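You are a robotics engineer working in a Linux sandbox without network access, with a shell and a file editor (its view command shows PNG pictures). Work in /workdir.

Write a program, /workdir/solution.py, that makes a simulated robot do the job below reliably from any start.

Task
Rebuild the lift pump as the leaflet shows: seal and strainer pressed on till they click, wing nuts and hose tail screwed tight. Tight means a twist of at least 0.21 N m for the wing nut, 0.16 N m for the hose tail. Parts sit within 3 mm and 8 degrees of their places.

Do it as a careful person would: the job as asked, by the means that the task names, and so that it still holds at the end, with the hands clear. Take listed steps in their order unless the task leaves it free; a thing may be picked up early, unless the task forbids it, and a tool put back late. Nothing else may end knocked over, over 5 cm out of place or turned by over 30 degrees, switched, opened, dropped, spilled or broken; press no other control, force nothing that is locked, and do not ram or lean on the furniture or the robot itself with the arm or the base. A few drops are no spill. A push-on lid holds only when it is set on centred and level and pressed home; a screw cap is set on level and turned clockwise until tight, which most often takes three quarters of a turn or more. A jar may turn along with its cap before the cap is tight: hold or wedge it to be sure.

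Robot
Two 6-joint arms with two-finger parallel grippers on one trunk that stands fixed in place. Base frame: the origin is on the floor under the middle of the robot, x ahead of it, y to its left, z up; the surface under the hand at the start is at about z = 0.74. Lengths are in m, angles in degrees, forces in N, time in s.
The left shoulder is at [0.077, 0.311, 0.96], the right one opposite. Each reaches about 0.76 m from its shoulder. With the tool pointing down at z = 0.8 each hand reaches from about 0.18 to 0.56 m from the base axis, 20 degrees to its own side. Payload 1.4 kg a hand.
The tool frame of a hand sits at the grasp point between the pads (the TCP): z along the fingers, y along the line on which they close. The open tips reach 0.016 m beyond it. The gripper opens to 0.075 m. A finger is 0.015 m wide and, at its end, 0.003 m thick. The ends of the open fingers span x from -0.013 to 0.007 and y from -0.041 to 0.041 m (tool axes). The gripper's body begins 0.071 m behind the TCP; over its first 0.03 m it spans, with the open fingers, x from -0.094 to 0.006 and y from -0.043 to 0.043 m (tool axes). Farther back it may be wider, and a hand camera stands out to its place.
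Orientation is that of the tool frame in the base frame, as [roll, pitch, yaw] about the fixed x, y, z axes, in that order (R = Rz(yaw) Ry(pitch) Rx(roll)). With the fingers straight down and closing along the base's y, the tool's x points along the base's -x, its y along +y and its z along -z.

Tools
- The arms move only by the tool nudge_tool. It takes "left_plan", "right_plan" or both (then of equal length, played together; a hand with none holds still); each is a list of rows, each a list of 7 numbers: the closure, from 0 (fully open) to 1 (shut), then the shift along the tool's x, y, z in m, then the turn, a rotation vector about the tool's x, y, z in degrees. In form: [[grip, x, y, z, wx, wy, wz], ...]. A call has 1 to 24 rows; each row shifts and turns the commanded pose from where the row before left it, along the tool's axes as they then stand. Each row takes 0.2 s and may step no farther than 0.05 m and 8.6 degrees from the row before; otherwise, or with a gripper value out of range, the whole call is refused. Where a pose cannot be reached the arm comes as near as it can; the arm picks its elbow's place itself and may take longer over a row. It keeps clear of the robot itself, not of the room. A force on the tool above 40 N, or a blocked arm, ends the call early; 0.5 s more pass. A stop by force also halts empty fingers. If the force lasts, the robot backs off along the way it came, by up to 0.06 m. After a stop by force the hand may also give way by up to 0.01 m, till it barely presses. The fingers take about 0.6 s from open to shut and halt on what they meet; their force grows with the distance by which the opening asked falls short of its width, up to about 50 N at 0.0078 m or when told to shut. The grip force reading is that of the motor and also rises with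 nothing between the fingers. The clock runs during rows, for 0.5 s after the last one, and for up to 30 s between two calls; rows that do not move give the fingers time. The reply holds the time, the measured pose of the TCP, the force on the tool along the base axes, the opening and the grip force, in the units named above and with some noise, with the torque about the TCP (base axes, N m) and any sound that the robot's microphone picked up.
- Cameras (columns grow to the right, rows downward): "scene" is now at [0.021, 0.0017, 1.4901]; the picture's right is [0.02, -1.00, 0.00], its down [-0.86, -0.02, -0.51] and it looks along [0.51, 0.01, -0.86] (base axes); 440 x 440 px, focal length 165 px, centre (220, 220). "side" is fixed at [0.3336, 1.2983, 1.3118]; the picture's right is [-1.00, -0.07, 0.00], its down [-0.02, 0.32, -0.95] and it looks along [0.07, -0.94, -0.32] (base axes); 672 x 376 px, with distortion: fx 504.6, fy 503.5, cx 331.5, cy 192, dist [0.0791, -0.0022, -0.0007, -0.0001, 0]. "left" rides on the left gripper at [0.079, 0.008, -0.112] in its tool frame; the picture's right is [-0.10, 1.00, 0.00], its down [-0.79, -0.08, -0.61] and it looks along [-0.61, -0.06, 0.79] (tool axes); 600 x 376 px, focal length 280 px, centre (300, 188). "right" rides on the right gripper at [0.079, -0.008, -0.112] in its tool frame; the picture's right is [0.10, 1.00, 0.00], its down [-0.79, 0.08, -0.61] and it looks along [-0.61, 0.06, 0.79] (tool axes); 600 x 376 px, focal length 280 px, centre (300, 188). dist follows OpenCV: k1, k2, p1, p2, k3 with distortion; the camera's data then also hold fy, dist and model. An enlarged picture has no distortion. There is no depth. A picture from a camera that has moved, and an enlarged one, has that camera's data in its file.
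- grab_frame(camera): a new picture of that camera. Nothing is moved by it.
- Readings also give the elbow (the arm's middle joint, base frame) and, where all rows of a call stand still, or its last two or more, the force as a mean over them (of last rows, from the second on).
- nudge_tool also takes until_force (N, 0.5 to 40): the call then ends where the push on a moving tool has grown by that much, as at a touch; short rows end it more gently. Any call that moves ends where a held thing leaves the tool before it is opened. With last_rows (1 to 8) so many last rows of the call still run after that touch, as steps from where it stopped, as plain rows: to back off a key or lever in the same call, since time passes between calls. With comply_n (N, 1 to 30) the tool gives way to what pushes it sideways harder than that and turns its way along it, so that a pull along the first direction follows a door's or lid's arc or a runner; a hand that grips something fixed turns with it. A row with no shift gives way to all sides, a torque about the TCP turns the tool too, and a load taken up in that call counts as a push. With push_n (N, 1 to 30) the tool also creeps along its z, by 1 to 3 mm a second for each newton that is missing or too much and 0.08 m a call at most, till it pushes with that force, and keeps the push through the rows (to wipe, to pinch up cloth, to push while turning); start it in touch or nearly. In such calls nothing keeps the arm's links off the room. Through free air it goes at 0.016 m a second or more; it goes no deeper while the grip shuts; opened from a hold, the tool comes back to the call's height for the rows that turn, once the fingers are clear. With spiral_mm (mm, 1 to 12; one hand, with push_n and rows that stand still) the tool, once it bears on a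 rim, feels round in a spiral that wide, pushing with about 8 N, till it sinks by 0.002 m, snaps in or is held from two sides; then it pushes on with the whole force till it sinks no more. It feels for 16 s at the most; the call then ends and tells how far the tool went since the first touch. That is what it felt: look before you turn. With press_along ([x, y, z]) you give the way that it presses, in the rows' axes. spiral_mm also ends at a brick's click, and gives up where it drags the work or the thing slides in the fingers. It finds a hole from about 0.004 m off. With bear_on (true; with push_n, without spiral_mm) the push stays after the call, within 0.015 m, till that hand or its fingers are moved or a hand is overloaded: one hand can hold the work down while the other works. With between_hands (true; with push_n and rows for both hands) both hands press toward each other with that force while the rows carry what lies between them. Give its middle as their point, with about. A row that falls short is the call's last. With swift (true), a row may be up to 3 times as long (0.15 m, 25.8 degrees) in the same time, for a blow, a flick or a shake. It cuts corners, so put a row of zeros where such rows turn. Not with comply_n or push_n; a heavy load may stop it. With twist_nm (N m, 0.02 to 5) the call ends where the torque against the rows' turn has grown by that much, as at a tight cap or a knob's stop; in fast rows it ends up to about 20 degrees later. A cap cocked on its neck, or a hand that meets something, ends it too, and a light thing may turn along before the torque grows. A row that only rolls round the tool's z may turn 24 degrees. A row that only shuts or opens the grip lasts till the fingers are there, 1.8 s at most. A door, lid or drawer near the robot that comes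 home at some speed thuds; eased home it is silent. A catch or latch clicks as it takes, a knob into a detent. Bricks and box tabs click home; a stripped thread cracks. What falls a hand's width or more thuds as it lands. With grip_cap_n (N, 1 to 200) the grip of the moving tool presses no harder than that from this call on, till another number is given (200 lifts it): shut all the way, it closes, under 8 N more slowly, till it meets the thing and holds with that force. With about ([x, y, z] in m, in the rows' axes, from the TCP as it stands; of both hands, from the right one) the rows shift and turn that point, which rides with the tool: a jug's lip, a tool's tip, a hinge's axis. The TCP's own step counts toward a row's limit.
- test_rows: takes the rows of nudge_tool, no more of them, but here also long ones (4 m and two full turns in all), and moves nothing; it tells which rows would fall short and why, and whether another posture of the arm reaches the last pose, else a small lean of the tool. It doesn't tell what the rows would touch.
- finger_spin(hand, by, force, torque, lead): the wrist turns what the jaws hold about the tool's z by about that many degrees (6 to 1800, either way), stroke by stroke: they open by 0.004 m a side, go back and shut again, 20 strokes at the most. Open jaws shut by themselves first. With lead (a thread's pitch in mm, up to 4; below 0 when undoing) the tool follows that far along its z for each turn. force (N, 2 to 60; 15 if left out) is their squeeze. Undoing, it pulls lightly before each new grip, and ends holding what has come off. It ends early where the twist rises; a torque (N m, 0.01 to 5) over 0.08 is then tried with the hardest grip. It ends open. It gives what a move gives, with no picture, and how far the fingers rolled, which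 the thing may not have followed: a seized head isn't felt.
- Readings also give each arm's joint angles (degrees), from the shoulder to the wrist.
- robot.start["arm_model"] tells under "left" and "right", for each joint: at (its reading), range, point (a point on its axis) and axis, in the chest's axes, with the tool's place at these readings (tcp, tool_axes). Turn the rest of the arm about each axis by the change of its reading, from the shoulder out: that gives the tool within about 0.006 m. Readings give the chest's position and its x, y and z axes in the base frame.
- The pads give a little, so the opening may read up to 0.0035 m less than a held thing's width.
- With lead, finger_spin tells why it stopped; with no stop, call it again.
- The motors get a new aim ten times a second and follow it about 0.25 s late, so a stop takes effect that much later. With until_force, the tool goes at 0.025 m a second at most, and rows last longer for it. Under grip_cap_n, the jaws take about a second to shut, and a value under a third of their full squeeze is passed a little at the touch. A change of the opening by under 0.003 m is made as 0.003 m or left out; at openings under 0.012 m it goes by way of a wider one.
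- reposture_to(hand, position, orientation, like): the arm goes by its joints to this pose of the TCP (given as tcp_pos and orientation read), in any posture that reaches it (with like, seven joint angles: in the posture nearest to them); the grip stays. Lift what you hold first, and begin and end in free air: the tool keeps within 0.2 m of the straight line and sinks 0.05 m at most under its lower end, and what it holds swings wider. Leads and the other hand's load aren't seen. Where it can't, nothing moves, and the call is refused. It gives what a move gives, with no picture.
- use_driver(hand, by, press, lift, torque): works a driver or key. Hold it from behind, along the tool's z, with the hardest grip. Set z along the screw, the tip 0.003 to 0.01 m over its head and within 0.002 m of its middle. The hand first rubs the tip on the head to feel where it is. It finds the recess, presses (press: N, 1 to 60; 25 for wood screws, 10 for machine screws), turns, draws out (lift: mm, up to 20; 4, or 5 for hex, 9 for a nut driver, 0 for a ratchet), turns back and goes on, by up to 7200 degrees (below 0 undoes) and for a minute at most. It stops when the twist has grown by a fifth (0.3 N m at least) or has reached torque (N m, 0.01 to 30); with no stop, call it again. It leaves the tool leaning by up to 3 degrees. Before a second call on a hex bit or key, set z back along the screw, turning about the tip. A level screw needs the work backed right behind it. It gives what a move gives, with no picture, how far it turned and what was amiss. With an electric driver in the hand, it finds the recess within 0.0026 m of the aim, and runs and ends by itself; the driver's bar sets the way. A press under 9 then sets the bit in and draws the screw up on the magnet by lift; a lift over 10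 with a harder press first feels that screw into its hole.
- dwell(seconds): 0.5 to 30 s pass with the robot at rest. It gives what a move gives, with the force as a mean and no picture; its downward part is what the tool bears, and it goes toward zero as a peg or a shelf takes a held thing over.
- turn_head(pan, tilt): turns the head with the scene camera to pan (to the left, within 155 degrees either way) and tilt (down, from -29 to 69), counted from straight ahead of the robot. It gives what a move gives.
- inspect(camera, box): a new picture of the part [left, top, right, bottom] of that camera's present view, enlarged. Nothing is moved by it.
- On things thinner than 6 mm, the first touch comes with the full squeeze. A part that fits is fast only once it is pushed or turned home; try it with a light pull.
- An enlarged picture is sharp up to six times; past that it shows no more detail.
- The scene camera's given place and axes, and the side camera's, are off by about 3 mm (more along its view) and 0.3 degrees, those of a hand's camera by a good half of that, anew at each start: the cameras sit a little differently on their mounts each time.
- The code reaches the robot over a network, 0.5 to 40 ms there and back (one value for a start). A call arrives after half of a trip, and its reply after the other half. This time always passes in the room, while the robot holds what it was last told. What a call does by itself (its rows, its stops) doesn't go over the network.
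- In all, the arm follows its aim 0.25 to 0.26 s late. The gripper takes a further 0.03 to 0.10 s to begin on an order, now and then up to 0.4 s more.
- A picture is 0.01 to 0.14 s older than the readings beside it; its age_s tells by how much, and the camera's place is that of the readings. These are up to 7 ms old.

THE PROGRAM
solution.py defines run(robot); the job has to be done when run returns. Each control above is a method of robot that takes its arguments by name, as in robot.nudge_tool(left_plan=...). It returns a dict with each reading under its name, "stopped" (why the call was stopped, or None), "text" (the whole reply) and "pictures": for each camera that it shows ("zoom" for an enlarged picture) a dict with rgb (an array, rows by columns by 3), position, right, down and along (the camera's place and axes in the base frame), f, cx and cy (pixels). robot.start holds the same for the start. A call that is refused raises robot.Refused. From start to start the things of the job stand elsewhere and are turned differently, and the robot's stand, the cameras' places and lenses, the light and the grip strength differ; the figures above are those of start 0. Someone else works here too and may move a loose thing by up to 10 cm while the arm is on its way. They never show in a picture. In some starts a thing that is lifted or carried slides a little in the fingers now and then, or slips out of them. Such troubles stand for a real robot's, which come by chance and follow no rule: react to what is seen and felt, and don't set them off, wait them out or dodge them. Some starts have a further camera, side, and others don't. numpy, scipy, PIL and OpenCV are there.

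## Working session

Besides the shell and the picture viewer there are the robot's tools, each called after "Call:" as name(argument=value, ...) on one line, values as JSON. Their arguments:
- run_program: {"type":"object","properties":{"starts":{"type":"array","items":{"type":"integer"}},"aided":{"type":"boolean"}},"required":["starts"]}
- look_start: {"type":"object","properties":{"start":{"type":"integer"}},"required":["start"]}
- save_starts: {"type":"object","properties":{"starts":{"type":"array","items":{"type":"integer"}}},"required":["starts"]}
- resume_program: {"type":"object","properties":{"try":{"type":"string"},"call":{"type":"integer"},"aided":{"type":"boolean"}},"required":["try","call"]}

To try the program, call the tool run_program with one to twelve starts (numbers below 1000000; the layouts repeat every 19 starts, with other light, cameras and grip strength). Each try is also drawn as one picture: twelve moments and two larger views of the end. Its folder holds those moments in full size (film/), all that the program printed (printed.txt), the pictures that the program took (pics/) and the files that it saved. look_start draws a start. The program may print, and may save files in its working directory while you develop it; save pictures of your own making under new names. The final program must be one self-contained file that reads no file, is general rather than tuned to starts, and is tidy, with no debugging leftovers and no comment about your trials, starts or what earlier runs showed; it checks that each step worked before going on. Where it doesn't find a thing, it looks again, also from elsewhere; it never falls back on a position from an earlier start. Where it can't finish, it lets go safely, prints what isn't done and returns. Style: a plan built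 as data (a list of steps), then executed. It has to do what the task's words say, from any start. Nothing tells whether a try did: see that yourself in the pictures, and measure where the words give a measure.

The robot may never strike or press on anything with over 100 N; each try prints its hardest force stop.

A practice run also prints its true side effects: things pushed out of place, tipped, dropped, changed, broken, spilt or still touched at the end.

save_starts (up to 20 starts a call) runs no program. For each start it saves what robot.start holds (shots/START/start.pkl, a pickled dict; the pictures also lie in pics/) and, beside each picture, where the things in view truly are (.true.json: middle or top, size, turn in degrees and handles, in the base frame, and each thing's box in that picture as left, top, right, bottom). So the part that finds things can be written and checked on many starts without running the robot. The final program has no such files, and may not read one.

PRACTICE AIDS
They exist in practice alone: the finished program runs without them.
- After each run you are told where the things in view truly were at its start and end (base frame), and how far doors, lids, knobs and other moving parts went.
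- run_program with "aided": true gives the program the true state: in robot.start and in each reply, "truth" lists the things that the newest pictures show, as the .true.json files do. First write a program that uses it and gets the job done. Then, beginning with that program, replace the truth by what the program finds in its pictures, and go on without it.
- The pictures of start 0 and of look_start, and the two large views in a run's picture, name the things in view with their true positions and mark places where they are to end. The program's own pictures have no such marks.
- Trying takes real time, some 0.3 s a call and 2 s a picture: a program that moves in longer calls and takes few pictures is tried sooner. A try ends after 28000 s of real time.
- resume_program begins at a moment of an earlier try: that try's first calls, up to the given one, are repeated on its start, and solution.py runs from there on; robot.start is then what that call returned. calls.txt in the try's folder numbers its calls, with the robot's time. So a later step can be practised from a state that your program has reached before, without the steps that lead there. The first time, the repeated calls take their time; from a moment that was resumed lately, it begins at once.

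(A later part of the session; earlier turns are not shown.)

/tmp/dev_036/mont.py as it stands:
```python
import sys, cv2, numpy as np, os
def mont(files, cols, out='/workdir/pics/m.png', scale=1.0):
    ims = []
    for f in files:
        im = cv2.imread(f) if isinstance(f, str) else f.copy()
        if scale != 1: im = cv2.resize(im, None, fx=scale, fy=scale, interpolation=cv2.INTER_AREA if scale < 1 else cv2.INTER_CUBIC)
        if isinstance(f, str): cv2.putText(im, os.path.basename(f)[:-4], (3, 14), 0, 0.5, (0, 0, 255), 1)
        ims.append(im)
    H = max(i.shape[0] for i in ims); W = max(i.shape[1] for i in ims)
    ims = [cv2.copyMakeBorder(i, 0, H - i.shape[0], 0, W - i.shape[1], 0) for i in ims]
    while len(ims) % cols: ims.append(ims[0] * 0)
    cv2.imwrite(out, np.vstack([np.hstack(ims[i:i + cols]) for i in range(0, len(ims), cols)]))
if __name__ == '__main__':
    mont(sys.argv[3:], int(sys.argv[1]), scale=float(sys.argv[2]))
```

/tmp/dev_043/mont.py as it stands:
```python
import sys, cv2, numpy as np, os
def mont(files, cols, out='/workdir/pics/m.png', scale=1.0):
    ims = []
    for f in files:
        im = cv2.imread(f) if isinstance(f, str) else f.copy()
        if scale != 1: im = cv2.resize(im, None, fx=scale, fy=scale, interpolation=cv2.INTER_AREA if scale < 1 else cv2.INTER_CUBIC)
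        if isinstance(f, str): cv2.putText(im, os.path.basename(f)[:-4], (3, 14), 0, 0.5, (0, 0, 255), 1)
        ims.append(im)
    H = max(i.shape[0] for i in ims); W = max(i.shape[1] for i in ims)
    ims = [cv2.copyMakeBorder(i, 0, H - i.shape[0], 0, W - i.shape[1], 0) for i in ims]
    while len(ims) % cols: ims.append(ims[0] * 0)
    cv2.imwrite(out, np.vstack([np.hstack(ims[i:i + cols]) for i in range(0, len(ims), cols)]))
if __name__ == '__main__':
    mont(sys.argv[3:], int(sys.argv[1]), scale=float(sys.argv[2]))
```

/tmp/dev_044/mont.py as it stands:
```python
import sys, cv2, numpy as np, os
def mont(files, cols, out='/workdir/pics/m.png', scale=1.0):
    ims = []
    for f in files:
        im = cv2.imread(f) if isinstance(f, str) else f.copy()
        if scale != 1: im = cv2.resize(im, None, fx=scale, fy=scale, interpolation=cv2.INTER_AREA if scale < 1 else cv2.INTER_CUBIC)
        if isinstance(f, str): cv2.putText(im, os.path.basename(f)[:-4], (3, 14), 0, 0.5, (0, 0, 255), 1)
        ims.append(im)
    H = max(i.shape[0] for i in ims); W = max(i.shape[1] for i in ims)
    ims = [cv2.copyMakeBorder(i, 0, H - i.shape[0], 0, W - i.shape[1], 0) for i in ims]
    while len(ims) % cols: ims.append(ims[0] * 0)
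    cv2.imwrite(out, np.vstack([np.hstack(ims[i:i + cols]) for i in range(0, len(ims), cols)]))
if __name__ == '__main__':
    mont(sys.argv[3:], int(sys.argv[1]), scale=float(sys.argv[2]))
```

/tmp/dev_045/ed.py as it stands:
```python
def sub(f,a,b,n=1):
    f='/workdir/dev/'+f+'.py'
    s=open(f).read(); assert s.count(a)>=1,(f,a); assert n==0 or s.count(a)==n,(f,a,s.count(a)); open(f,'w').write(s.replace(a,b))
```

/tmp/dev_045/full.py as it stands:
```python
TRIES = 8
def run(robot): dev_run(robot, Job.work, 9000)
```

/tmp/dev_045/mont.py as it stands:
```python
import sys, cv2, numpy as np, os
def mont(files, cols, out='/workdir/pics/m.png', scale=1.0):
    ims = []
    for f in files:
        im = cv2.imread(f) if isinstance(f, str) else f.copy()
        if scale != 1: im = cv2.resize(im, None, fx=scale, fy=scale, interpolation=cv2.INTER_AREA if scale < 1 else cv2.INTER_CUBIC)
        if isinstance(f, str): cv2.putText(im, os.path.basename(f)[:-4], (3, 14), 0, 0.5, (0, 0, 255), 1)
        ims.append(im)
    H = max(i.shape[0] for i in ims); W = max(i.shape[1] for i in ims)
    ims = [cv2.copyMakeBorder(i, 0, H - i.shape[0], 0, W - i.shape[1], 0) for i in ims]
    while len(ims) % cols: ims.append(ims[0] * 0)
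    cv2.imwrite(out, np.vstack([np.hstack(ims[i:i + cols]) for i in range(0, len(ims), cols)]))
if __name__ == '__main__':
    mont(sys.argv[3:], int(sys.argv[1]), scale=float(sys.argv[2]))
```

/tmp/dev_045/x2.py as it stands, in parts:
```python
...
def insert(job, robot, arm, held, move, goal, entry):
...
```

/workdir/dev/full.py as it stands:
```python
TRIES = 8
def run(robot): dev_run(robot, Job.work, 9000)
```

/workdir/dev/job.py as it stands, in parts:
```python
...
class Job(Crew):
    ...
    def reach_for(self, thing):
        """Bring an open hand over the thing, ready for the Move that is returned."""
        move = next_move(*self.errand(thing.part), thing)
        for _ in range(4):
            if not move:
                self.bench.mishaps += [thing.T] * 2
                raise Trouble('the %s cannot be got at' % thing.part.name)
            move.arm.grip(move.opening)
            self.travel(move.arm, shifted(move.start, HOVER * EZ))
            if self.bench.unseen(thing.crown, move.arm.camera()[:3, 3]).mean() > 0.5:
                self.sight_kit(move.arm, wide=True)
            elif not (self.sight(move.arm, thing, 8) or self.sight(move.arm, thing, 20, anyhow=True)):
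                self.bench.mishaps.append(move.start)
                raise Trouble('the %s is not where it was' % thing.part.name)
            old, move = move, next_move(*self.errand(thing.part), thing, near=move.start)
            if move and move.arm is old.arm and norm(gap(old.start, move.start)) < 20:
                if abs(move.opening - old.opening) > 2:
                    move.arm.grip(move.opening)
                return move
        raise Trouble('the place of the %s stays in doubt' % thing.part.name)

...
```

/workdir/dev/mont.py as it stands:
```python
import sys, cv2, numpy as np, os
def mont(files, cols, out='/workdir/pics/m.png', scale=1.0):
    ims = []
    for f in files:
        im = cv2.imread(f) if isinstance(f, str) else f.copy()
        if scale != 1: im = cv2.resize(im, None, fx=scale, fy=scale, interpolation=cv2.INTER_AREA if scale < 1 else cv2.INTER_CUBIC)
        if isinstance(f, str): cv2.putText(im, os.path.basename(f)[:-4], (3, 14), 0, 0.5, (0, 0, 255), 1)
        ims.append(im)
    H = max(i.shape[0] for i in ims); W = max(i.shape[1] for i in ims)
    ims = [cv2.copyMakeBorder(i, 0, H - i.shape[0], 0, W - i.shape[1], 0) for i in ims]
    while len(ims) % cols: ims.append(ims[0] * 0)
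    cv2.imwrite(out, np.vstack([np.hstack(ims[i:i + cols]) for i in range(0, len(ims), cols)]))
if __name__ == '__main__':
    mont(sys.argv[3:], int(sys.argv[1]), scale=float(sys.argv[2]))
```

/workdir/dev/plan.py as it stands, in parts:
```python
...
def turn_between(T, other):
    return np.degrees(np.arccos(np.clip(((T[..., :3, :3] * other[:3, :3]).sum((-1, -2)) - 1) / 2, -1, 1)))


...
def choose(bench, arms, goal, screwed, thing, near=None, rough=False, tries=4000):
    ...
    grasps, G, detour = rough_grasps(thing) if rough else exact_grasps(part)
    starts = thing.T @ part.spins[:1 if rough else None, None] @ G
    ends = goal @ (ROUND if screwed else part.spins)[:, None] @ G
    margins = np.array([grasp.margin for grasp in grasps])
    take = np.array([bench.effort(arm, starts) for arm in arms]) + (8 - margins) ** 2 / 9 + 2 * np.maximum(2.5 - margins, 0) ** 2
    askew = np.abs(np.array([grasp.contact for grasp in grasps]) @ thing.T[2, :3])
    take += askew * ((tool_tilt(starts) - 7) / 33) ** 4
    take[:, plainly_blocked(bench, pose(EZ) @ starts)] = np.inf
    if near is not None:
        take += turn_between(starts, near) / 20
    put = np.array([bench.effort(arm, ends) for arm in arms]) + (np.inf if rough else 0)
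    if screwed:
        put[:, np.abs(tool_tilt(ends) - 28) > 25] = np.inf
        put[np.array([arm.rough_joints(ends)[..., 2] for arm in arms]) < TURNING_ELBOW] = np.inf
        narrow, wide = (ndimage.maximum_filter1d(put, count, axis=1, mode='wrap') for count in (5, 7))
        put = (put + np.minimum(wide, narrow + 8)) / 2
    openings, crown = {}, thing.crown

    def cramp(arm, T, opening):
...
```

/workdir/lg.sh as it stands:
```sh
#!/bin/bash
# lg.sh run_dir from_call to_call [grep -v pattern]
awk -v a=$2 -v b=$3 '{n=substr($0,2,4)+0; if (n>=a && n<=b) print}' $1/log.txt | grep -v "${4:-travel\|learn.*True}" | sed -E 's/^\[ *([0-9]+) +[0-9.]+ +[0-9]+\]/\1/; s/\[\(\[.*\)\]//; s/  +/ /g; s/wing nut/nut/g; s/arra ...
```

```bash
cd /workdir && python3 - <<'E'
import sys; sys.path.insert(0,'dev')
from ed import *
sub('plan', """    if near is not None:
        take += turn_between(starts, near) / 20
""", """    if near:
        take += turn_between(starts, near.start) / 20 + np.array([6 * (arm is not near.arm) for arm in arms])[:, None, None]
""")
sub('job', "thing, near=move.start)", "thing, near=move)")
E
sed -n '/def set_down(self/,/def fitting_pose/p' dev/job.py; echo 'def run(robot): dev_run(robot, Job.work, 9000)' > dev/full.py; ./build.sh full; (OMP_NUM_THREADS=1 python3 t44.py 0,2,4,6,8,10,12,14,16,18 > a.txt 2>&1 &); OMP_NUM_THREADS=1 python3 t44.py 1,3,5,7,9,11,13,15,17 > b.txt 2>&1; sleep 20; cat a.txt b.txt | python3 sum44.py
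```

```text
    def set_down(self, arm):
        """Put what the arm holds on a free spot."""
        held = arm.held
        T = set_down_pose(self.bench, arm, functools.partial(choose, *self.errand(held.part), tries=200))
        self.travel(arm, shifted(T, 25 * EZ))
        self.sight_kit(arm, wide=True)
        arm.glide(T, step=6)
        arm.lower(2)
        arm.relax()
        self.bench.loose.insert(0, Thing(held.part, held.part.settled(T @ held.T)))
        self.rise(arm, min(held.grasp.width + 16, FULL_OPENING))

    def fitting_pose(self, arm, step, like=None):
== 0 [502.  21.] [0, 1, 0, 0, 0, 1, 3, 0, 0, 0] first costs [['12'], ['39'], ['47']] max time 4.2
  wing nut  [t119] r yaw  -40 tilt  41 side   0 w29+16 (3.0,3.0) c47 0.7s -> down tilt 40 lean 120 2.8s
            [t117] l yaw -107 tilt  17 side  -0 w29+16 (0.0,3.5) c35 0.3s -> down tilt -10 lean 90 4.2s
            [t90] r yaw   47 tilt  50 side   0 w29+16 (1.0,7.0) c21 0.3s -> down tilt -30 lean 10 1.2s
            [t0] l yaw  -47 tilt  20 side   0 w29+16 (-3.5,10.0) c1 0.2s => yaw   43 tilt  20 side   0 0.1s
== 2 [495. -27.] [0, 0, 0, 0, 1, 1, 1, 0, 0, 0] first costs [['25'], ['22'], ['34']] max time 4.1
== 4 [447.  16.] [0, 0, 0, 0, 1, 1, 1, 0, 0, 2] first costs [['23'], ['32'], ['35']] max time 2.8
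== 6 [397.  21.] [0, 0, 0, 0, 2, 1, 0, 0, 0, 0] first costs [['35'], ['35'], ['1']] max time 5.3
== 8 [402.  15.] [0, 0, 0, 0, 2, 1, 1, 0, 0, 0] first costs [['34'], ['25'], ['22']] max time 3.2
== 10 [440. -31.] [0, 0, 0, 0, 1, 1, 1, 0, 0, 0] first costs [['39'], ['24'], ['24']] max time 2.4
== 12 [496.  72.] [0, 0, 0, 0, 1, 2, 1, 0, 1, 0] first costs [['32'], ['37'], ['31']] max time 4.3
== 14 [491. -33.] [0, 0, 0, 0, 1, 1, 1, 0, 0, 0] first costs [['46'], ['24'], ['22']] max time 3.5
== 16 [343.  20.] [0, 0, 0, 0, 2, 1, 1, 0, 0] first costs [['36'], ['24'], ['41']] max time 5.0
== 18 [394. -32.] [0, 0, 0, 0, 2, 1, 1, 0, 0, 0] first costs [['33'], ['35'], ['27']] max time 5.6
== 1 [497.  66.] [0, 0, 0, 0, 1, 1, 1, 0, 0, 0] first costs [['24'], ['21'], ['26']] max time 1.6
== 3 [494. -29.] [0, 0, 0, 0, 1, 1, 1, 0, 0, 0] first costs [['25'], ['23'], ['49']] max time 1.3
== 5 [392.  16.] [0, 0, 0, 0, 2, 1, 2, 0, 0, 0] first costs [['34'], ['23'], ['34']] max time 6.6
== 7 [348.  18.] [0, 0, 0, 0, 2, 2, 1, 0, 0, 0] first costs [['33'], ['39'], ['33']] max time 5.1
== 9 [491.  22.] [0, 0, 0, 0, 1, 2, 1, 0, 0, 0] first costs [['23'], ['40'], ['30']] max time 3.2
== 11 [445.  20.] [0, 0, 0, 0, 1, 1, 1, 0, 0, 0] first costs [['31'], ['23'], ['24']] max time 1.8
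== 13 [398.  28.] [0, 0, 0, 0, 2, 1, 1, 0, 0, 0] first costs [['39'], ['35'], ['32']] max time 4.0
== 15 [543.  20.] [0, 0, 0, 0, 2, 1, 1, 1, 0, 0] first costs [['34'], ['22'], ['21']] max time 3.1
== 17 [395.  14.] [0, 0, 0, 0, 1, 1, 1, 0, 0, 1] first costs [['21'], ['30'], ['45']] max time 6.7
```

Call:
run_program(starts=[114,116,118,120,121,122,126,128,129,130,131,132])

```text
start 114: the program ran to its end; ended at 1431 s after 1062 calls; force stops 2, the hardest at 40 N; side effects: none; picture: runs/046_start114/film.png
truly, at the start (base frame, m): pump impeller middle [0.42, 0.2, 0.769], turned -90.0 degrees; pump gasket middle [0.53, 0.184, 0.764], turned -90.0 degrees; pump cover middle [0.346, -0.003, 0.761], turned 7.0 degrees; valve poppet middle [0.463, 0.265, 0.773], turned -56.0 degrees; shaft seal middle [0.42, 0.135, 0.765], turned -90.0 degrees; wing nut middle [0.634, -0.166, 0.746], turned 55.0 degrees; wing nut middle [0.576, -0.045, 0.761], turned -156.0 degrees; wing nut middle [0.373, -0.25, 0.761], turned 33.0 degrees; inlet strainer middle [0.566, -0.254, 0.765], turned 16.0 degrees; hose tail middle [0.355, 0.33, 0.758], turned 46.0 degrees; orange t-shirt middle [0.634, -0.422, 0.777], its own corners (two of the hem, then the upper outer ends) [[0.562, -0.421, 0.741], [0.633, -0.408, 0.742], [0.686, -0.511, 0.741], [0.585, -0.348, 0.742]], the middle of its top edge [0.723, -0.433, 0.745], 18% lying open
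truly, at the end (base frame, m): pump impeller middle [0.495, 0.02, 0.826], turned -93.0 degrees; pump gasket middle [0.494, 0.009, 0.822], turned -90.0 degrees; pump cover middle [0.504, 0.026, 0.836], turned 30.0 degrees; valve poppet middle [0.495, 0.082, 0.833], turned -67.0 degrees; shaft seal middle [0.495, 0.02, 0.814], turned -99.0 degrees; wing nut middle [0.457, 0.042, 0.84], turned 165.0 degrees; wing nut middle [0.533, 0.042, 0.84], turned 162.0 degrees; wing nut middle [0.495, -0.024, 0.84], turned 148.0 degrees; inlet strainer middle [0.495, 0.021, 0.849], turned 46.0 degrees; hose tail middle [0.495, 0.082, 0.848], turned 45.0 degrees; orange t-shirt middle [0.634, -0.422, 0.777], its own corners (two of the hem, then the upper outer ends) [[0.562, -0.421, 0.741], [0.633, -0.408, 0.742], [0.686, -0.511, 0.741], [0.585, -0.348, 0.742]], the middle of its top edge [0.723, -0.433, 0.745], 18% lying open
Trouble: stopped in row 1 (left hand): the force on the tool passed its limit at 40 N (the readings are from after the stop); the commanded pose is now the measured one
Trouble: stopped in row 1 (right hand): the force on the tool passed its limit at 40 N (the readings are from after the stop); the commanded pose is now the measured one
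Trouble: stopped in row 1 (right hand): the held thing left the tool; the commanded pose is now the measured one
Trouble: the hose tail is not where it was
The pump is rebuilt.

start 116: the program ran to its end; ended at 755 s after 566 calls; force stops 0; side effects: none; picture: runs/046_start116/film.png
truly, at the start (base frame, m): pump impeller middle [0.42, 0.15, 0.769], turned -90.0 degrees; pump gasket middle [0.53, 0.134, 0.764], turned -90.0 degrees; pump cover middle [0.367, -0.227, 0.766], turned 114.0 degrees; valve poppet middle [0.519, 0.246, 0.773], turned -74.0 degrees; shaft seal middle [0.42, 0.085, 0.765], turned -90.0 degrees; wing nut middle [0.325, 0.088, 0.747], turned -122.0 degrees; wing nut middle [0.442, -0.339, 0.747], turned 68.0 degrees; wing nut middle [0.32, -0.054, 0.747], turned 82.0 degrees; inlet strainer middle [0.46, -0.215, 0.765], turned 76.0 degrees; hose tail middle [0.421, 0.287, 0.758], turned -1.0 degrees; pump motor middle [0.495, -0.02, 0.797], turned -90.0 degrees; lift pump kit board middle [0.495, -0.03, 0.753], turned -90.0 degrees
truly, at the end (base frame, m): pump impeller middle [0.495, -0.03, 0.826], turned -94.0 degrees; pump gasket middle [0.495, -0.041, 0.822], turned -90.0 degrees; pump cover middle [0.486, -0.024, 0.836], turned 150.0 degrees; valve poppet middle [0.519, 0.246, 0.773], turned -74.0 degrees; shaft seal middle [0.495, -0.03, 0.814], turned -108.0 degrees; wing nut middle [0.533, -0.008, 0.846], turned 64.0 degrees; wing nut middle [0.442, -0.339, 0.747], turned 68.0 degrees; wing nut middle [0.495, -0.074, 0.84], turned 176.0 degrees; inlet strainer middle [0.46, -0.215, 0.765], turned 76.0 degrees; hose tail middle [0.421, 0.287, 0.758], turned -1.0 degrees; orange t-shirt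 middle [0.634, -0.472, 0.777], its own corners (two of the hem, then the upper outer ends) [[0.562, -0.471, 0.741], [0.633, -0.458, 0.742], [0.686, -0.561, 0.741], [0.585, -0.398, 0.742]], the middle of its top edge [0.723, -0.483, 0.745], 18% lying open; pump motor middle [0.495, -0.02, 0.797], turned -90.0 degrees
Trouble: the wing nut is not where it was
Trouble: the wing nut is not on its thread
Trouble: the wing nut is not on its thread
Trouble: the wing nut is not on its thread
Trouble: the wing nut is not on its thread
Trouble: the wing nut is not on its thread
Trouble: the wing nut is not on its thread
Trouble: the wing nut is not on its thread
Trouble: the wing nut is not on its thread
Trouble: the wing nut is not on its thread
Trouble: the wing nut is not on its thread
Trouble: the wing nut is not on its thread
Not done: wing nut, wing nut, strainer, poppet, hose tail

start 118: the program ran to its end; ended at 1269 s after 885 calls; force stops 0; side effects: none; picture: runs/046_start118/film.png
truly, at the start (base frame, m): pump impeller middle [0.37, 0.2, 0.769], turned -90.0 degrees; pump gasket middle [0.48, 0.184, 0.764], turned -90.0 degrees; pump cover middle [0.312, 0.016, 0.764], turned -28.0 degrees; valve poppet middle [0.42, 0.254, 0.773], turned -34.0 degrees; shaft seal middle [0.37, 0.135, 0.765], turned -90.0 degrees; wing nut middle [0.292, -0.219, 0.747], turned 30.0 degrees; wing nut middle [0.391, -0.287, 0.747], turned -81.0 degrees; wing nut middle [0.561, -0.239, 0.761], turned 6.0 degrees; inlet strainer middle [0.292, -0.089, 0.751], turned 120.0 degrees; hose tail middle [0.615, 0.292, 0.753], turned 81.0 degrees; pump motor middle [0.445, 0.03, 0.797], turned -90.0 degrees; lift pump kit board middle [0.445, 0.02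, 0.753], turned -90.0 degrees; lift pump leaflet middle [0.694, 0.029, 0.873], turned -87.0 degrees
truly, at the end (base frame, m): pump impeller middle [0.444, 0.02, 0.826], turned -93.0 degrees; pump gasket middle [0.444, 0.01, 0.822], turned -90.0 degrees; pump cover middle [0.454, 0.026, 0.836], turned 30.0 degrees; valve poppet middle [0.445, 0.082, 0.833], turned -51.0 degrees; shaft seal middle [0.445, 0.02, 0.814], turned -100.0 degrees; wing nut middle [0.407, 0.042, 0.84], turned 132.0 degrees; wing nut middle [0.483, 0.042, 0.84], turned 91.0 degrees; wing nut middle [0.445, -0.024, 0.84], turned 75.0 degrees; inlet strainer middle [0.444, 0.021, 0.849], turned 116.0 degrees; hose tail middle [0.445, 0.082, 0.848], turned -28.0 degrees; orange t-shirt middle [0.584, -0.422, 0.777], its own corners (two of the hem, then the upper outer ends) [[0.512, -0.421, 0.741], [0.583, -0.408, 0.742], [0.636, -0.511, 0.741], [0.535, -0.348, 0.742]], the middle of its top edge [0.673, -0.433, 0.745], 18% lying open; pump motor middle [0.445, 0.03, 0.797], turned -90.0 degrees
The pump is rebuilt.

start 120: the program ran to its end; ended at 1187 s after 845 calls; force stops 0; side effects: none; picture: runs/046_start120/film.png
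truly, at the start (base frame, m): pump impeller middle [0.32, 0.2, 0.769], turned -90.0 degrees; pump gasket middle [0.43, 0.184, 0.764], turned -90.0 degrees; pump cover middle [0.354, -0.285, 0.762], turned -161.0 degrees; valve poppet middle [0.412, 0.297, 0.773], turned -99.0 degrees; shaft seal middle [0.32, 0.135, 0.765], turned -90.0 degrees; wing nut middle [0.507, 0.136, 0.761], turned 90.0 degrees; wing nut middle [0.533, -0.108, 0.749], turned -89.0 degrees; wing nut middle [0.233, -0.224, 0.747], turned -63.0 degrees; inlet strainer middle [0.239, -0.072, 0.751], turned -6.0 degrees; hose tail middle [0.488, 0.271, 0.772], turned -66.0 degrees; pump motor middle [0.395, 0.03, 0.797], turned -90.0 degrees; lift pump kit board middle [0.395, 0.02, 0.753], turned -90.0 degrees; lift pump leaflet middle [0.666, 0.012, 0.873], turned -91.0 degrees; orange t-shirt middle [0.534, -0.422, 0.777], its own corners (two of the hem, then the upper outer ends) [[0.462, -0.421, 0.741], [0.533, -0.408, 0.742], [0.586, -0.511, 0.741], [0.485, -0.348, 0.742]], the middle of its top edge [0.623, -0.433, 0.745], 18% lying open
truly, at the end (base frame, m): pump impeller middle [0.395, 0.02, 0.826], turned -91.0 degrees; pump gasket middle [0.395, 0.009, 0.822], turned -90.0 degrees; pump cover middle [0.395, 0.009, 0.836], turned -90.0 degrees; valve poppet middle [0.395, 0.083, 0.833], turned -135.0 degrees; shaft seal middle [0.395, 0.02, 0.814], turned -88.0 degrees; wing nut middle [0.357, 0.042, 0.84], turned 47.0 degrees; wing nut middle [0.433, 0.042, 0.84], turned -118.0 degrees; wing nut middle [0.395, -0.024, 0.84], turned -66.0 degrees; inlet strainer middle [0.395, 0.02, 0.849], turned 112.0 degrees; hose tail middle [0.395, 0.082, 0.848], turned 8.0 degrees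; orange t-shirt middle [0.534, -0.422, 0.777], its own corners (two of the hem, then the upper outer ends) [[0.462, -0.421, 0.741], [0.533, -0.408, 0.742], [0.586, -0.511, 0.741], [0.485, -0.348, 0.742]], the middle of its top edge [0.623, -0.433, 0.745], 18% lying open; pump motor middle [0.395, 0.03, 0.797], turned -90.0 degrees; lift pump kit board middle [0.395, 0.02, 0.753], turned -90.0 degrees
Trouble: stopped in row 1 (right hand): the held thing left the tool; the commanded pose is now the measured one
Trouble: stopped in row 3 (left hand): the held thing left the tool; the commanded pose is now the measured one
Trouble: the strainer is not where it was
Trouble: stopped in row 6 (left hand): the held thing left the tool; the commanded pose is now the measured one
The pump is rebuilt.

start 121: the program ran to its end; ended at 1170 s after 836 calls; force stops 0; side effects: none; picture: runs/046_start121/film.png
truly, at the start (base frame, m): pump impeller middle [0.27, 0.2, 0.769], turned -90.0 degrees; pump gasket middle [0.38, 0.184, 0.764], turned -90.0 degrees; pump cover middle [0.201, 0.006, 0.761], turned -167.0 degrees; valve poppet middle [0.254, 0.362, 0.759], turned -21.0 degrees; shaft seal middle [0.27, 0.135, 0.765], turned -90.0 degrees; wing nut middle [0.201, -0.167, 0.747], turned 136.0 degrees; wing nut middle [0.438, 0.072, 0.761], turned 49.0 degrees; wing nut middle [0.227, -0.087, 0.761], turned -23.0 degrees; inlet strainer middle [0.313, -0.086, 0.765], turned -179.0 degrees; hose tail middle [0.491, 0.267, 0.763], turned 156.0 degrees; pump motor middle [0.345, 0.03, 0.797], turned -90.0 degrees; lift pump kit board middle [0.345, 0.02, 0.753], turned -90.0 degrees; lift pump leaflet middle [0.633, -0.025, 0.873], turned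 -84.0 degrees
truly, at the end (base frame, m): pump impeller middle [0.345, 0.02, 0.826], turned -93.0 degrees; pump gasket middle [0.344, 0.009, 0.822], turned -90.0 degrees; pump cover middle [0.336, 0.025, 0.836], turned 150.0 degrees; valve poppet middle [0.345, 0.082, 0.833], turned -74.0 degrees; shaft seal middle [0.345, 0.02, 0.814], turned -102.0 degrees; wing nut middle [0.383, 0.042, 0.84], turned -140.0 degrees; wing nut middle [0.307, 0.042, 0.84], turned 6.0 degrees; wing nut middle [0.345, -0.024, 0.84], turned -175.0 degrees; inlet strainer middle [0.345, 0.02, 0.849], turned -157.0 degrees; hose tail middle [0.345, 0.082, 0.848], turned -131.0 degrees; orange t-shirt middle [0.484, -0.422, 0.777], its own corners (two of the hem, then the upper outer ends) [[0.412, -0.421, 0.741], [0.483, -0.408, 0.742], [0.536, -0.511, 0.741], [0.435, -0.348, 0.742]], the middle of its top edge [0.573, -0.433, 0.745], 18% lying open; pump motor middle [0.345, 0.03, 0.797], turned -90.0 degrees; lift pump kit board middle [0.345, 0.02, 0.753], turned -90.0 degrees
Trouble: stopped in row 2 (left hand): the held thing left the tool; the commanded pose is now the measured one
The pump is rebuilt.

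start 122: the program ran to its end; ended at 1362 s after 953 calls; force stops 0; side effects: none; picture: runs/046_start122/film.png
truly, at the start (base frame, m): pump impeller middle [0.32, 0.2, 0.769], turned -90.0 degrees; pump gasket middle [0.43, 0.184, 0.764], turned -90.0 degrees; pump cover middle [0.394, -0.115, 0.766], turned -88.0 degrees; valve poppet middle [0.243, 0.292, 0.759], turned -168.0 degrees; shaft seal middle [0.32, 0.135, 0.765], turned -90.0 degrees; wing nut middle [0.252, 0.193, 0.747], turned 56.0 degrees; wing nut middle [0.338, -0.268, 0.761], turned -153.0 degrees; wing nut middle [0.506, -0.055, 0.761], turned 180.0 degrees; inlet strainer middle [0.246, -0.225, 0.751], turned 101.0 degrees; hose tail middle [0.346, 0.331, 0.763], turned 8.0 degrees; pump motor middle [0.395, 0.03, 0.797], turned -90.0 degrees; lift pump kit board middle [0.395, 0.02, 0.753], turned -90.0 degrees; orange t-shirt middle [0.534, -0.422, 0.777], its own corners (two of the hem, then the upper outer ends) [[0.462, -0.421, 0.741], [0.533, -0.408, 0.742], [0.586, -0.511, 0.741], [0.485, -0.348, 0.742]], the middle of its top edge [0.623, -0.433, 0.745], 18% lying open; lift pump leaflet middle [0.684, -0.013, 0.873], turned -97.0 degrees
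truly, at the end (base frame, m): pump impeller middle [0.394, 0.02, 0.826], turned -93.0 degrees; pump gasket middle [0.394, 0.009, 0.822], turned -90.0 degrees; pump cover middle [0.394, 0.009, 0.836], turned -90.0 degrees; valve poppet middle [0.395, 0.082, 0.833], turned -162.0 degrees; shaft seal middle [0.395, 0.02, 0.814], turned -100.0 degrees; wing nut middle [0.394, -0.024, 0.841], turned 101.0 degrees; wing nut middle [0.433, 0.042, 0.84], turned 109.0 degrees; wing nut middle [0.356, 0.042, 0.841], turned -164.0 degrees; inlet strainer middle [0.395, 0.02, 0.849], turned -133.0 degrees; hose tail middle [0.395, 0.082, 0.848], turned -2.0 degrees; orange t-shirt middle [0.534, -0.422, 0.777], its own corners (two of the hem, then the upper outer ends) [[0.462, -0.421, 0.741], [0.533, -0.408, 0.742], [0.586, -0.511, 0.741], [0.485, -0.348, 0.742]], the middle of its top edge [0.623, -0.433, 0.745], 18% lying open; pump motor middle [0.395, 0.03, 0.797], turned -90.0 degrees; lift pump kit board middle [0.395, 0.02, 0.753], turned -90.0 degrees
Trouble: stopped in row 5 (left hand): the held thing left the tool; the commanded pose is now the measured one
Trouble: stopped in row 7 (left hand): the held thing left the tool; the commanded pose is now the measured one
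Trouble: the fingers missed the wing nut
Trouble: stopped in row 5 (right hand): the held thing left the tool; the commanded pose is now the measured one
Trouble: stopped in row 1 (right hand): the held thing left the tool; the commanded pose is now the measured one
Trouble: stopped in row 7 (right hand): the held thing left the tool; the commanded pose is now the measured one
The pump is rebuilt.

start 126: the program ran to its end; ended at 1554 s after 1185 calls; force stops 0; side effects: none; picture: runs/046_start126/film.png
truly, at the start (base frame, m): pump impeller middle [0.42, 0.25, 0.769], turned -90.0 degrees; pump gasket middle [0.53, 0.234, 0.764], turned -90.0 degrees; pump cover middle [0.588, -0.179, 0.766], turned -112.0 degrees; valve poppet middle [0.655, 0.33, 0.747], turned 91.0 degrees; shaft seal middle [0.42, 0.185, 0.765], turned -90.0 degrees; wing nut middle [0.551, -0.027, 0.761], turned 8.0 degrees; wing nut middle [0.572, 0.14, 0.761], turned 122.0 degrees; wing nut middle [0.503, -0.172, 0.761], turned 62.0 degrees; inlet strainer middle [0.432, -0.256, 0.751], turned -88.0 degrees; hose tail middle [0.332, 0.354, 0.758], turned -2.0 degrees; pump motor middle [0.495, 0.08, 0.797], turned -90.0 degrees; lift pump kit board middle [0.495, 0.07, 0.753], turned -90.0 degrees
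truly, at the end (base frame, m): pump impeller middle [0.494, 0.07, 0.826], turned -92.0 degrees; pump gasket middle [0.495, 0.059, 0.822], turned -90.0 degrees; pump cover middle [0.495, 0.06, 0.836], turned -90.0 degrees; valve poppet middle [0.495, 0.132, 0.833], turned 64.0 degrees; shaft seal middle [0.495, 0.07, 0.814], turned -98.0 degrees; wing nut middle [0.495, 0.026, 0.84], turned 91.0 degrees; wing nut middle [0.457, 0.092, 0.84], turned -134.0 degrees; wing nut middle [0.533, 0.092, 0.84], turned 95.0 degrees; inlet strainer middle [0.495, 0.071, 0.849], turned -55.0 degrees; hose tail middle [0.495, 0.132, 0.848], turned 38.0 degrees; orange t-shirt middle [0.634, -0.372, 0.777], its own corners (two of the hem, then the upper outer ends) [[0.563, -0.371, 0.741], [0.633, -0.358, 0.742], [0.686, -0.461, 0.741], [0.585, -0.297, 0.742]], the middle of its top edge [0.723, -0.383, 0.745], 18% lying open; pump motor middle [0.495, 0.08, 0.797], turned -90.0 degrees; lift pump kit board middle [0.495, 0.07, 0.753], turned -90.0 degrees
Trouble: stopped in row 4 (right hand): the held thing left the tool; the commanded pose is now the measured one
Trouble: the fingers missed the wing nut
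Trouble: stopped in row 1 (left hand): the held thing left the tool; the commanded pose is now the measured one
The pump is rebuilt.

start 128: the program ran to its end; ended at 1285 s after 935 calls; force stops 0; side effects: none; picture: runs/046_start128/film.png
truly, at the start (base frame, m): pump impeller middle [0.42, 0.15, 0.769], turned -90.0 degrees; pump gasket middle [0.53, 0.134, 0.764], turned -90.0 degrees; pump cover middle [0.545, -0.191, 0.766], turned -90.0 degrees; valve poppet middle [0.604, 0.201, 0.773], turned 5.0 degrees; shaft seal middle [0.42, 0.085, 0.765], turned -90.0 degrees; wing nut middle [0.397, -0.359, 0.747], turned -176.0 degrees; wing nut middle [0.403, -0.271, 0.761], turned 108.0 degrees; wing nut middle [0.608, -0.031, 0.761], turned -142.0 degrees; inlet strainer middle [0.598, 0.043, 0.765], turned -133.0 degrees; hose tail middle [0.426, 0.303, 0.758], turned 2.0 degrees; pump motor middle [0.495, -0.02, 0.797], turned -90.0 degrees; lift pump kit board middle [0.495, -0.03, 0.753], turned -90.0 degrees
truly, at the end (base frame, m): pump impeller middle [0.495, -0.03, 0.826], turned -93.0 degrees; pump gasket middle [0.494, -0.041, 0.822], turned -90.0 degrees; pump cover middle [0.495, -0.04, 0.836], turned -90.0 degrees; valve poppet middle [0.495, 0.032, 0.833], turned -21.0 degrees; shaft seal middle [0.495, -0.03, 0.814], turned -101.0 degrees; wing nut middle [0.533, -0.008, 0.84], turned 71.0 degrees; wing nut middle [0.457, -0.008, 0.84], turned 166.0 degrees; wing nut middle [0.495, -0.074, 0.84], turned 160.0 degrees; inlet strainer middle [0.495, -0.029, 0.849], turned -125.0 degrees; hose tail middle [0.495, 0.032, 0.848], turned 12.0 degrees; orange t-shirt middle [0.634, -0.472, 0.777], its own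 corners (two of the hem, then the upper outer ends) [[0.562, -0.471, 0.741], [0.633, -0.458, 0.742], [0.686, -0.561, 0.741], [0.585, -0.398, 0.742]], the middle of its top edge [0.723, -0.483, 0.745], 18% lying open; pump motor middle [0.495, -0.02, 0.797], turned -90.0 degrees
The pump is rebuilt.

start 129: the program ran to its end; ended at 959 s after 779 calls; force stops 0; side effects: none; picture: runs/046_start129/film.png
truly, at the start (base frame, m): pump impeller middle [0.47, 0.2, 0.769], turned -90.0 degrees; pump gasket middle [0.58, 0.184, 0.764], turned -90.0 degrees; pump cover middle [0.392, -0.032, 0.757], turned 78.0 degrees; valve poppet middle [0.654, 0.324, 0.759], turned -160.0 degrees; shaft seal middle [0.47, 0.135, 0.765], turned -90.0 degrees; wing nut middle [0.404, -0.141, 0.747], turned -18.0 degrees; wing nut middle [0.63, -0.249, 0.761], turned -76.0 degrees; wing nut middle [0.501, -0.201, 0.761], turned -112.0 degrees; inlet strainer middle [0.361, -0.229, 0.751], turned 104.0 degrees; hose tail middle [0.618, 0.268, 0.772], turned 111.0 degrees; pump motor middle [0.545, 0.03, 0.797], turned -90.0 degrees; lift pump kit board middle [0.545, 0.02, 0.753], turned -90.0 degrees
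truly, at the end (base frame, m): pump impeller middle [0.546, 0.02, 0.826], turned -94.0 degrees; pump gasket middle [0.546, 0.009, 0.822], turned -90.0 degrees; pump cover middle [0.555, 0.026, 0.836], turned 30.0 degrees; valve poppet middle [0.654, 0.324, 0.759], turned -160.0 degrees; shaft seal middle [0.545, 0.02, 0.814], turned -109.0 degrees; wing nut middle [0.545, -0.024, 0.84], turned 147.0 degrees; wing nut middle [0.583, 0.042, 0.846], turned 13.0 degrees; wing nut middle [0.502, -0.2, 0.761], turned -112.0 degrees; inlet strainer middle [0.361, -0.229, 0.751], turned 104.0 degrees; hose tail middle [0.618, 0.268, 0.772], turned 111.0 degrees
Trouble: there is no room to turn the wing nut
Trouble: there is no room to turn the wing nut
Trouble: there is no room to turn the wing nut
Trouble: there is no room to turn the wing nut
Trouble: there is no room to turn the wing nut
Trouble: there is no room to turn the wing nut
Trouble: there is no room to turn the wing nut
Trouble: there is no room to turn the wing nut
Trouble: there is no room to turn the wing nut
Trouble: there is no room to turn the wing nut
Trouble: there is no room to turn the wing nut
Trouble: there is no room to turn the wing nut
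Not done: wing nut, wing nut, strainer, poppet, hose tail

start 130: the program ran to its end; ended at 1288 s after 903 calls; force stops 0; side effects: none; picture: runs/046_start130/film.png
truly, at the start (base frame, m): pump impeller middle [0.27, 0.2, 0.769], turned -90.0 degrees; pump gasket middle [0.38, 0.184, 0.764], turned -90.0 degrees; pump cover middle [0.388, -0.243, 0.766], turned -106.0 degrees; valve poppet middle [0.304, 0.365, 0.759], turned 46.0 degrees; shaft seal middle [0.27, 0.135, 0.765], turned -90.0 degrees; wing nut middle [0.462, 0.117, 0.761], turned 9.0 degrees; wing nut middle [0.234, -0.062, 0.761], turned -76.0 degrees; wing nut middle [0.169, 0.032, 0.747], turned 100.0 degrees; inlet strainer middle [0.511, -0.03, 0.751], turned -139.0 degrees; hose tail middle [0.462, 0.331, 0.758], turned 40.0 degrees; pump motor middle [0.345, 0.03, 0.797], turned -90.0 degrees; lift pump kit board middle [0.345, 0.02, 0.753], turned -90.0 degrees; lift pump leaflet middle [0.629, -0.004, 0.873], turned -95.0 degrees; orange t-shirt middle [0.484, -0.422, 0.777], its own corners (two of the hem, then the upper outer ends) [[0.412, -0.421, 0.741], [0.483, -0.408, 0.742], [0.536, -0.511, 0.741], [0.435, -0.348, 0.742]], the middle of its top edge [0.573, -0.433, 0.745], 18% lying open
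truly, at the end (base frame, m): pump impeller middle [0.344, 0.02, 0.826], turned -92.0 degrees; pump gasket middle [0.345, 0.009, 0.822], turned -90.0 degrees; pump cover middle [0.344, 0.009, 0.836], turned -90.0 degrees; valve poppet middle [0.345, 0.082, 0.833], turned -16.0 degrees; shaft seal middle [0.345, 0.02, 0.814], turned -103.0 degrees; wing nut middle [0.383, 0.042, 0.84], turned 149.0 degrees; wing nut middle [0.345, -0.024, 0.84], turned -60.0 degrees; wing nut middle [0.307, 0.042, 0.84], turned 31.0 degrees; inlet strainer middle [0.344, 0.02, 0.849], turned -139.0 degrees; hose tail middle [0.345, 0.082, 0.848], turned 108.0 degrees; orange t-shirt middle [0.484, -0.422, 0.777], its own corners (two of the hem, then the upper outer ends) [[0.412, -0.421, 0.741], [0.483, -0.408, 0.742], [0.536, -0.511, 0.741], [0.435, -0.348, 0.742]], the middle of its top edge [0.573, -0.433, 0.745], 18% lying open; pump motor middle [0.345, 0.03, 0.797], turned -90.0 degrees; lift pump kit board middle [0.345, 0.02, 0.753], turned -90.0 degrees
Trouble: stopped in row 3 (right hand): the held thing left the tool; the commanded pose is now the measured one
Trouble: stopped in row 1 (right hand): the held thing left the tool; the commanded pose is now the measured one
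The pump is rebuilt.

start 131: the program ran to its end; ended at 1396 s after 978 calls; force stops 0; side effects: none; picture: runs/046_start131/film.png
truly, at the start (base frame, m): pump impeller middle [0.32, 0.2, 0.769], turned -90.0 degrees; pump gasket middle [0.43, 0.184, 0.764], turned -90.0 degrees; pump cover middle [0.221, -0.244, 0.757], turned -147.0 degrees; valve poppet middle [0.441, 0.258, 0.773], turned -173.0 degrees; shaft seal middle [0.32, 0.135, 0.765], turned -90.0 degrees; wing nut middle [0.255, 0.07, 0.747], turned 94.0 degrees; wing nut middle [0.444, -0.066, 0.761], turned -30.0 degrees; wing nut middle [0.364, -0.297, 0.747], turned 0.0 degrees; inlet strainer middle [0.37, -0.099, 0.765], turned 98.0 degrees; hose tail middle [0.359, 0.355, 0.752], turned -100.0 degrees; pump motor middle [0.395, 0.03, 0.797], turned -90.0 degrees; lift pump kit board middle [0.395, 0.02, 0.753], turned -90.0 degrees; lift pump leaflet middle [0.671, -0.027, 0.873], turned -80.0 degrees; orange t-shirt middle [0.534, -0.422, 0.777], its own corners (two of the hem, then the upper outer ends) [[0.462, -0.421, 0.741], [0.533, -0.408, 0.742], [0.586, -0.511, 0.741], [0.485, -0.348, 0.742]], the middle of its top edge [0.623, -0.433, 0.745], 18% lying open
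truly, at the end (base frame, m): pump impeller middle [0.394, 0.02, 0.826], turned -92.0 degrees; pump gasket middle [0.395, 0.01, 0.822], turned -90.0 degrees; pump cover middle [0.395, 0.01, 0.836], turned -90.0 degrees; valve poppet middle [0.395, 0.082, 0.833], turned 175.0 degrees; shaft seal middle [0.395, 0.02, 0.814], turned -92.0 degrees; wing nut middle [0.357, 0.042, 0.84], turned -157.0 degrees; wing nut middle [0.433, 0.042, 0.84], turned 154.0 degrees; wing nut middle [0.395, -0.024, 0.84], turned -62.0 degrees; inlet strainer middle [0.395, 0.021, 0.849], turned 96.0 degrees; hose tail middle [0.395, 0.082, 0.848], turned 95.0 degrees; orange t-shirt middle [0.534, -0.422, 0.777], its own corners (two of the hem, then the upper outer ends) [[0.462, -0.421, 0.741], [0.533, -0.408, 0.742], [0.586, -0.511, 0.741], [0.485, -0.348, 0.742]], the middle of its top edge [0.623, -0.433, 0.745], 18% lying open; pump motor middle [0.395, 0.03, 0.797], turned -90.0 degrees; lift pump kit board middle [0.395, 0.02, 0.753], turned -90.0 degrees
Trouble: the impeller is not home
Trouble: stopped in row 4 (right hand): the held thing left the tool; the commanded pose is now the measured one
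Trouble: stopped in row 2 (right hand): the held thing left the tool; the commanded pose is now the measured one
Trouble: stopped in row 5 (left hand): the held thing left the tool; the commanded pose is now the measured one
Trouble: stopped in row 2 (left hand): the held thing left the tool; the commanded pose is now the measured one
The pump is rebuilt.

start 132: the program ran to its end; ended at 1120 s after 787 calls; force stops 0; side effects: none; picture: runs/046_start132/film.png
truly, at the start (base frame, m): pump impeller middle [0.32, 0.15, 0.769], turned -90.0 degrees; pump gasket middle [0.43, 0.134, 0.764], turned -90.0 degrees; pump cover middle [0.414, -0.236, 0.766], turned -16.0 degrees; valve poppet middle [0.516, 0.253, 0.773], turned 147.0 degrees; shaft seal middle [0.32, 0.085, 0.765], turned -90.0 degrees; wing nut middle [0.242, -0.194, 0.747], turned 171.0 degrees; wing nut middle [0.297, 0.01, 0.761], turned 27.0 degrees; wing nut middle [0.248, -0.129, 0.747], turned -167.0 degrees; inlet strainer middle [0.308, -0.353, 0.751], turned 41.0 degrees; hose tail middle [0.331, 0.244, 0.772], turned -14.0 degrees; pump motor middle [0.395, -0.02, 0.797], turned -90.0 degrees; lift pump kit board middle [0.395, -0.03, 0.753], turned -90.0 degrees; orange t-shirt middle [0.534, -0.472, 0.777], its own corners (two of the hem, then the upper outer ends) [[0.462, -0.471, 0.741], [0.533, -0.458, 0.742], [0.586, -0.561, 0.741], [0.485, -0.398, 0.742]], the middle of its top edge [0.623, -0.483, 0.745], 18% lying open; lift pump leaflet middle [0.662, -0.093, 0.873], turned -91.0 degrees
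truly, at the end (base frame, m): pump impeller middle [0.394, -0.029, 0.826], turned -92.0 degrees; pump gasket middle [0.394, -0.041, 0.822], turned -90.0 degrees; pump cover middle [0.404, -0.025, 0.836], turned 30.0 degrees; valve poppet middle [0.395, 0.032, 0.833], turned 127.0 degrees; shaft seal middle [0.395, -0.03, 0.814], turned -105.0 degrees; wing nut middle [0.357, -0.008, 0.84], turned -146.0 degrees; wing nut middle [0.433, -0.008, 0.84], turned -171.0 degrees; inlet strainer middle [0.394, -0.03, 0.849], turned 117.0 degrees; hose tail middle [0.395, 0.032, 0.848], turned 71.0 degrees; orange t-shirt middle [0.534, -0.472, 0.777], its own corners (two of the hem, then the upper outer ends) [[0.462, -0.471, 0.741], [0.533, -0.458, 0.742], [0.586, -0.561, 0.741], [0.485, -0.398, 0.742]], the middle of its top edge [0.623, -0.483, 0.745], 18% lying open; pump motor middle [0.395, -0.02, 0.797], turned -90.0 degrees; lift pump kit board middle [0.395, -0.03, 0.753], turned -90.0 degrees
Trouble: stopped in row 3 (right hand): the held thing left the tool; the commanded pose is now the measured one
The pump is rebuilt.
```

```bash
cd /workdir; n=$(grep "not on its thread" runs/046_start116/log.txt | head -1 | sed 's/^\[ *\([0-9]*\).*/\1/'); W=220 ./lg.sh runs/046_start116 $((n-32)) $((n+45)) | grep -v "try \[" | head -60; echo;  n=$(grep "no room" runs/046_start129/log.txt | head -1 | sed 's/^\[ *\([0-9]*\).*/\1/'); W=220 ./lg.sh runs/046_start129 $((n-25)) $((n+10)) | grep -v "try \[" | head -40
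```

```text
402 sight True nut mid [410.2 37.7 764.4] tilt 0 yaw 117 moved [ 0.79 0.83 0.97 0.34 -0.65 -2.16] ['0.42/0.23/0.37'] o088
402 choose ('right', 'p [403.6 34.4 773.1] yaw 27 tilt 40 side 0', 'w 29/45', ([-2, 0, 9]), 'direct', '', 'c4 0.2s')
402 TAKE nut mid [410.2 37.7 764.4] tilt 0 yaw 117
405 sight True nut mid [407.9 36.9 762.1] tilt 0 yaw 121 moved [-2.21 -0.86 -2.34 -0.33 -0.43 4.25] ['0.42/0.13/0.30'] o089
406 grip right 0.0 -> 28.6
408 held True nut 0.43 [-0.65 0.13 -1.15 -2.62 -0.63 -3.74] open 28.6 world nut mid [408.3 35.4 800.3] tilt 1 yaw -59 [] o090
408 PUT ON
411 held True nut 0.42 [ 0.01 -0.01 0.17 1.9 0.77 2.12] open 28.6 world nut mid [526.9 -10.7 871.6] tilt 1 yaw -6 [] o092
414 held True nut 0.46 [-0.16 0.02 0.26 -1.26 0. -1.54] open 28.6 world nut mid [534.2 -16. 856.9] tilt 0 yaw -4 [] o093
419 settle [ 0.54 -0.48 1.72 -0.01 -0.05 0.07] tries 5
420 feel_in True [ 0.95 0.19 -0.78] calls 1 F [-0.5, 0.3, 2.8]
421 thread z 835.5 F [-5.5, -4.1, 2.5]
422 thread z 839.1 F [1.8, 2.6, -5.0]
423 thread z 837.5 F [-5.1, -4.6, -0.5]
423 started True p [532.5 -21.7 854.6] yaw 82 tilt 40 side 1 -> p [524.4 -11.3 854.4] yaw -29 tilt 41 side 1 z 83.5
427 on seat nut True 0.34 [ 0.02 0.54 5.93 -0.58 -0.53 59.29] .7] yaw -29 tilt 41 side 1 [] o094
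427 SCREW
431 learn right False 0.44 n418 [ 0. 0. 0. 0. -0. 0.] q3 56 o095
432 on seat nut False 0.17 [-1.93 -0.02 -1.39 -6.5 -7.27 49.91] 8. ] yaw 86 tilt 35 side 0 [] o096
432 !! screw Trouble the nut is not on its thread 
432 RECOVER
436 STEP 5 nut again 2
440 on seat nut True 0.38 [ 0.17 -0.33 6.66 1.01 -0.4 63.37] . ] yaw 30 tilt 30 side -0 [] o097
440 SCREW
444 learn right False 0.40 n355 [ 0. 0. 0. -0. -0. -0.] q3 58 o098
445 on seat nut False 0.18 [-1.28 -0.08 -0.42 -5.29 -4.01 61.27] 8.5] yaw 91 tilt 40 side 0 [] o099
445 !! screw Trouble the nut is not on its thread 
445 RECOVER
449 STEP 5 nut again 3
453 on seat nut True 0.39 [-0. -0.1 6.79 0.82 -0.13 63.15] 4.1] yaw 30 tilt 30 side 0 [] o100
453 SCREW
457 learn right False 0.40 n347 [ 0. 0. 0. -0. -0. 0.] q3 58 o101
458 on seat nut False 0.14 [ 0.03 0.04 -0.94 -0.5 1.91 90.77] 8.6] yaw 91 tilt 40 side 0 [] o102
458 !! screw Trouble the nut is not on its thread 
458 RECOVER
462 STEP 5 nut again 4
466 on seat nut True 0.37 [ 0.09 -0.21 6.68 0.88 -0.22 63.13] .5] yaw 30 tilt 30 side -0 [] o103
466 SCREW
470 learn right False 0.39 n363 [ 0. 0. 0. -0. 0. 0.] q3 57 o104
471 on seat nut False 0.16 [-0.18 0. -0.77 0.32 0.97 90.88] 8.3] yaw 91 tilt 40 side 0 [] o105
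471 !! screw Trouble the nut is not on its thread 
471 RECOVER
475 STEP 5 nut again 5

686 sight True nut mid [448.7 2.2 763.5] tilt 1 yaw 47 moved [-1.71 1.41 -0.4 0.32 0.98 0.73] ['0.33/0.13/0.23'] o114
688 grip left 0.0 -> 28.5
690 held True nut 0.42 [ 0.78 0.09 -0.59 -4.91 7.91 -3.38] open 28.5 world nut mid [446.7 2.1 800.3] tilt 7 yaw -128 [] o115
690 PUT ON
693 held True nut 0.36 [-0.18 -0.17 -0.05 -0.38 0.46 -1.49] open 28.5 world nut mid [584.4 41.4 870.1] tilt 1 yaw -59 [] o116
696 held True nut 0.38 [-0.01 -0.02 0.08 0.5 1.05 0.3 ] open 28.5 world nut mid [584.6 40.7 856.2] tilt 1 yaw -61 [] o117
699 settle [-0.27 0.22 -0.35 0.58 0.16 0.05] tries 3
702 feel_in True [ 0.58 1.24 -0.57] calls 3 F [-5.5, 7.1, 0.6]
703 thread z 837.7 F [-9.1, 2.2, 2.9]
704 thread z 840.2 F [-1.1, 0.2, -6.1]
705 thread z 839.3 F [-3.2, 0.2, -0.8]
705 started True p [576.8 36.5 853. ] yaw 24 tilt 59 side 1 -> p [583.8 47.1 854.6] yaw -82 tilt 61 side 1 z 85.3
709 on seat nut True 0.34 [ 0.13 0.05 6.57 -0.82 -0.27 14.89] . ] yaw -83 tilt 60 side 1 [] o118
709 SCREW
709 !! screw Trouble there is no room to turn the nut 
709 RECOVER
712 STEP 5 nut again 1
716 on seat nut True 0.36 [ 0.05 -0.05 6.77 -0.37 -0.23 11.72] 4] yaw -26 tilt 40 side -0 [] o119
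716 SCREW
716 !! screw Trouble there is no room to turn the nut 
716 RECOVER
719 STEP 5 nut again 2
```

```bash
cd /workdir && python3 dev/mont.py 3 0.75 runs/046_start116/o095_learn.jpg runs/046_start116/o096_seat.jpg runs/046_start116/o098_learn.jpg runs/046_start116/o099_seat.jpg runs/046_start116/o094_seat.jpg runs/046_start116/o097_seat.jpg; W=220 ./lg.sh runs/046_start116 0 445 | grep "learn right\|travel right" | cut -c1-130 | tail -42
```

```text
431 learn right False 0.44 n418 [ 0. 0. 0. 0. -0. 0.] q3 56 o095
444 learn right False 0.40 n355 [ 0. 0. 0. -0. -0. -0.] q3 58 o098
```

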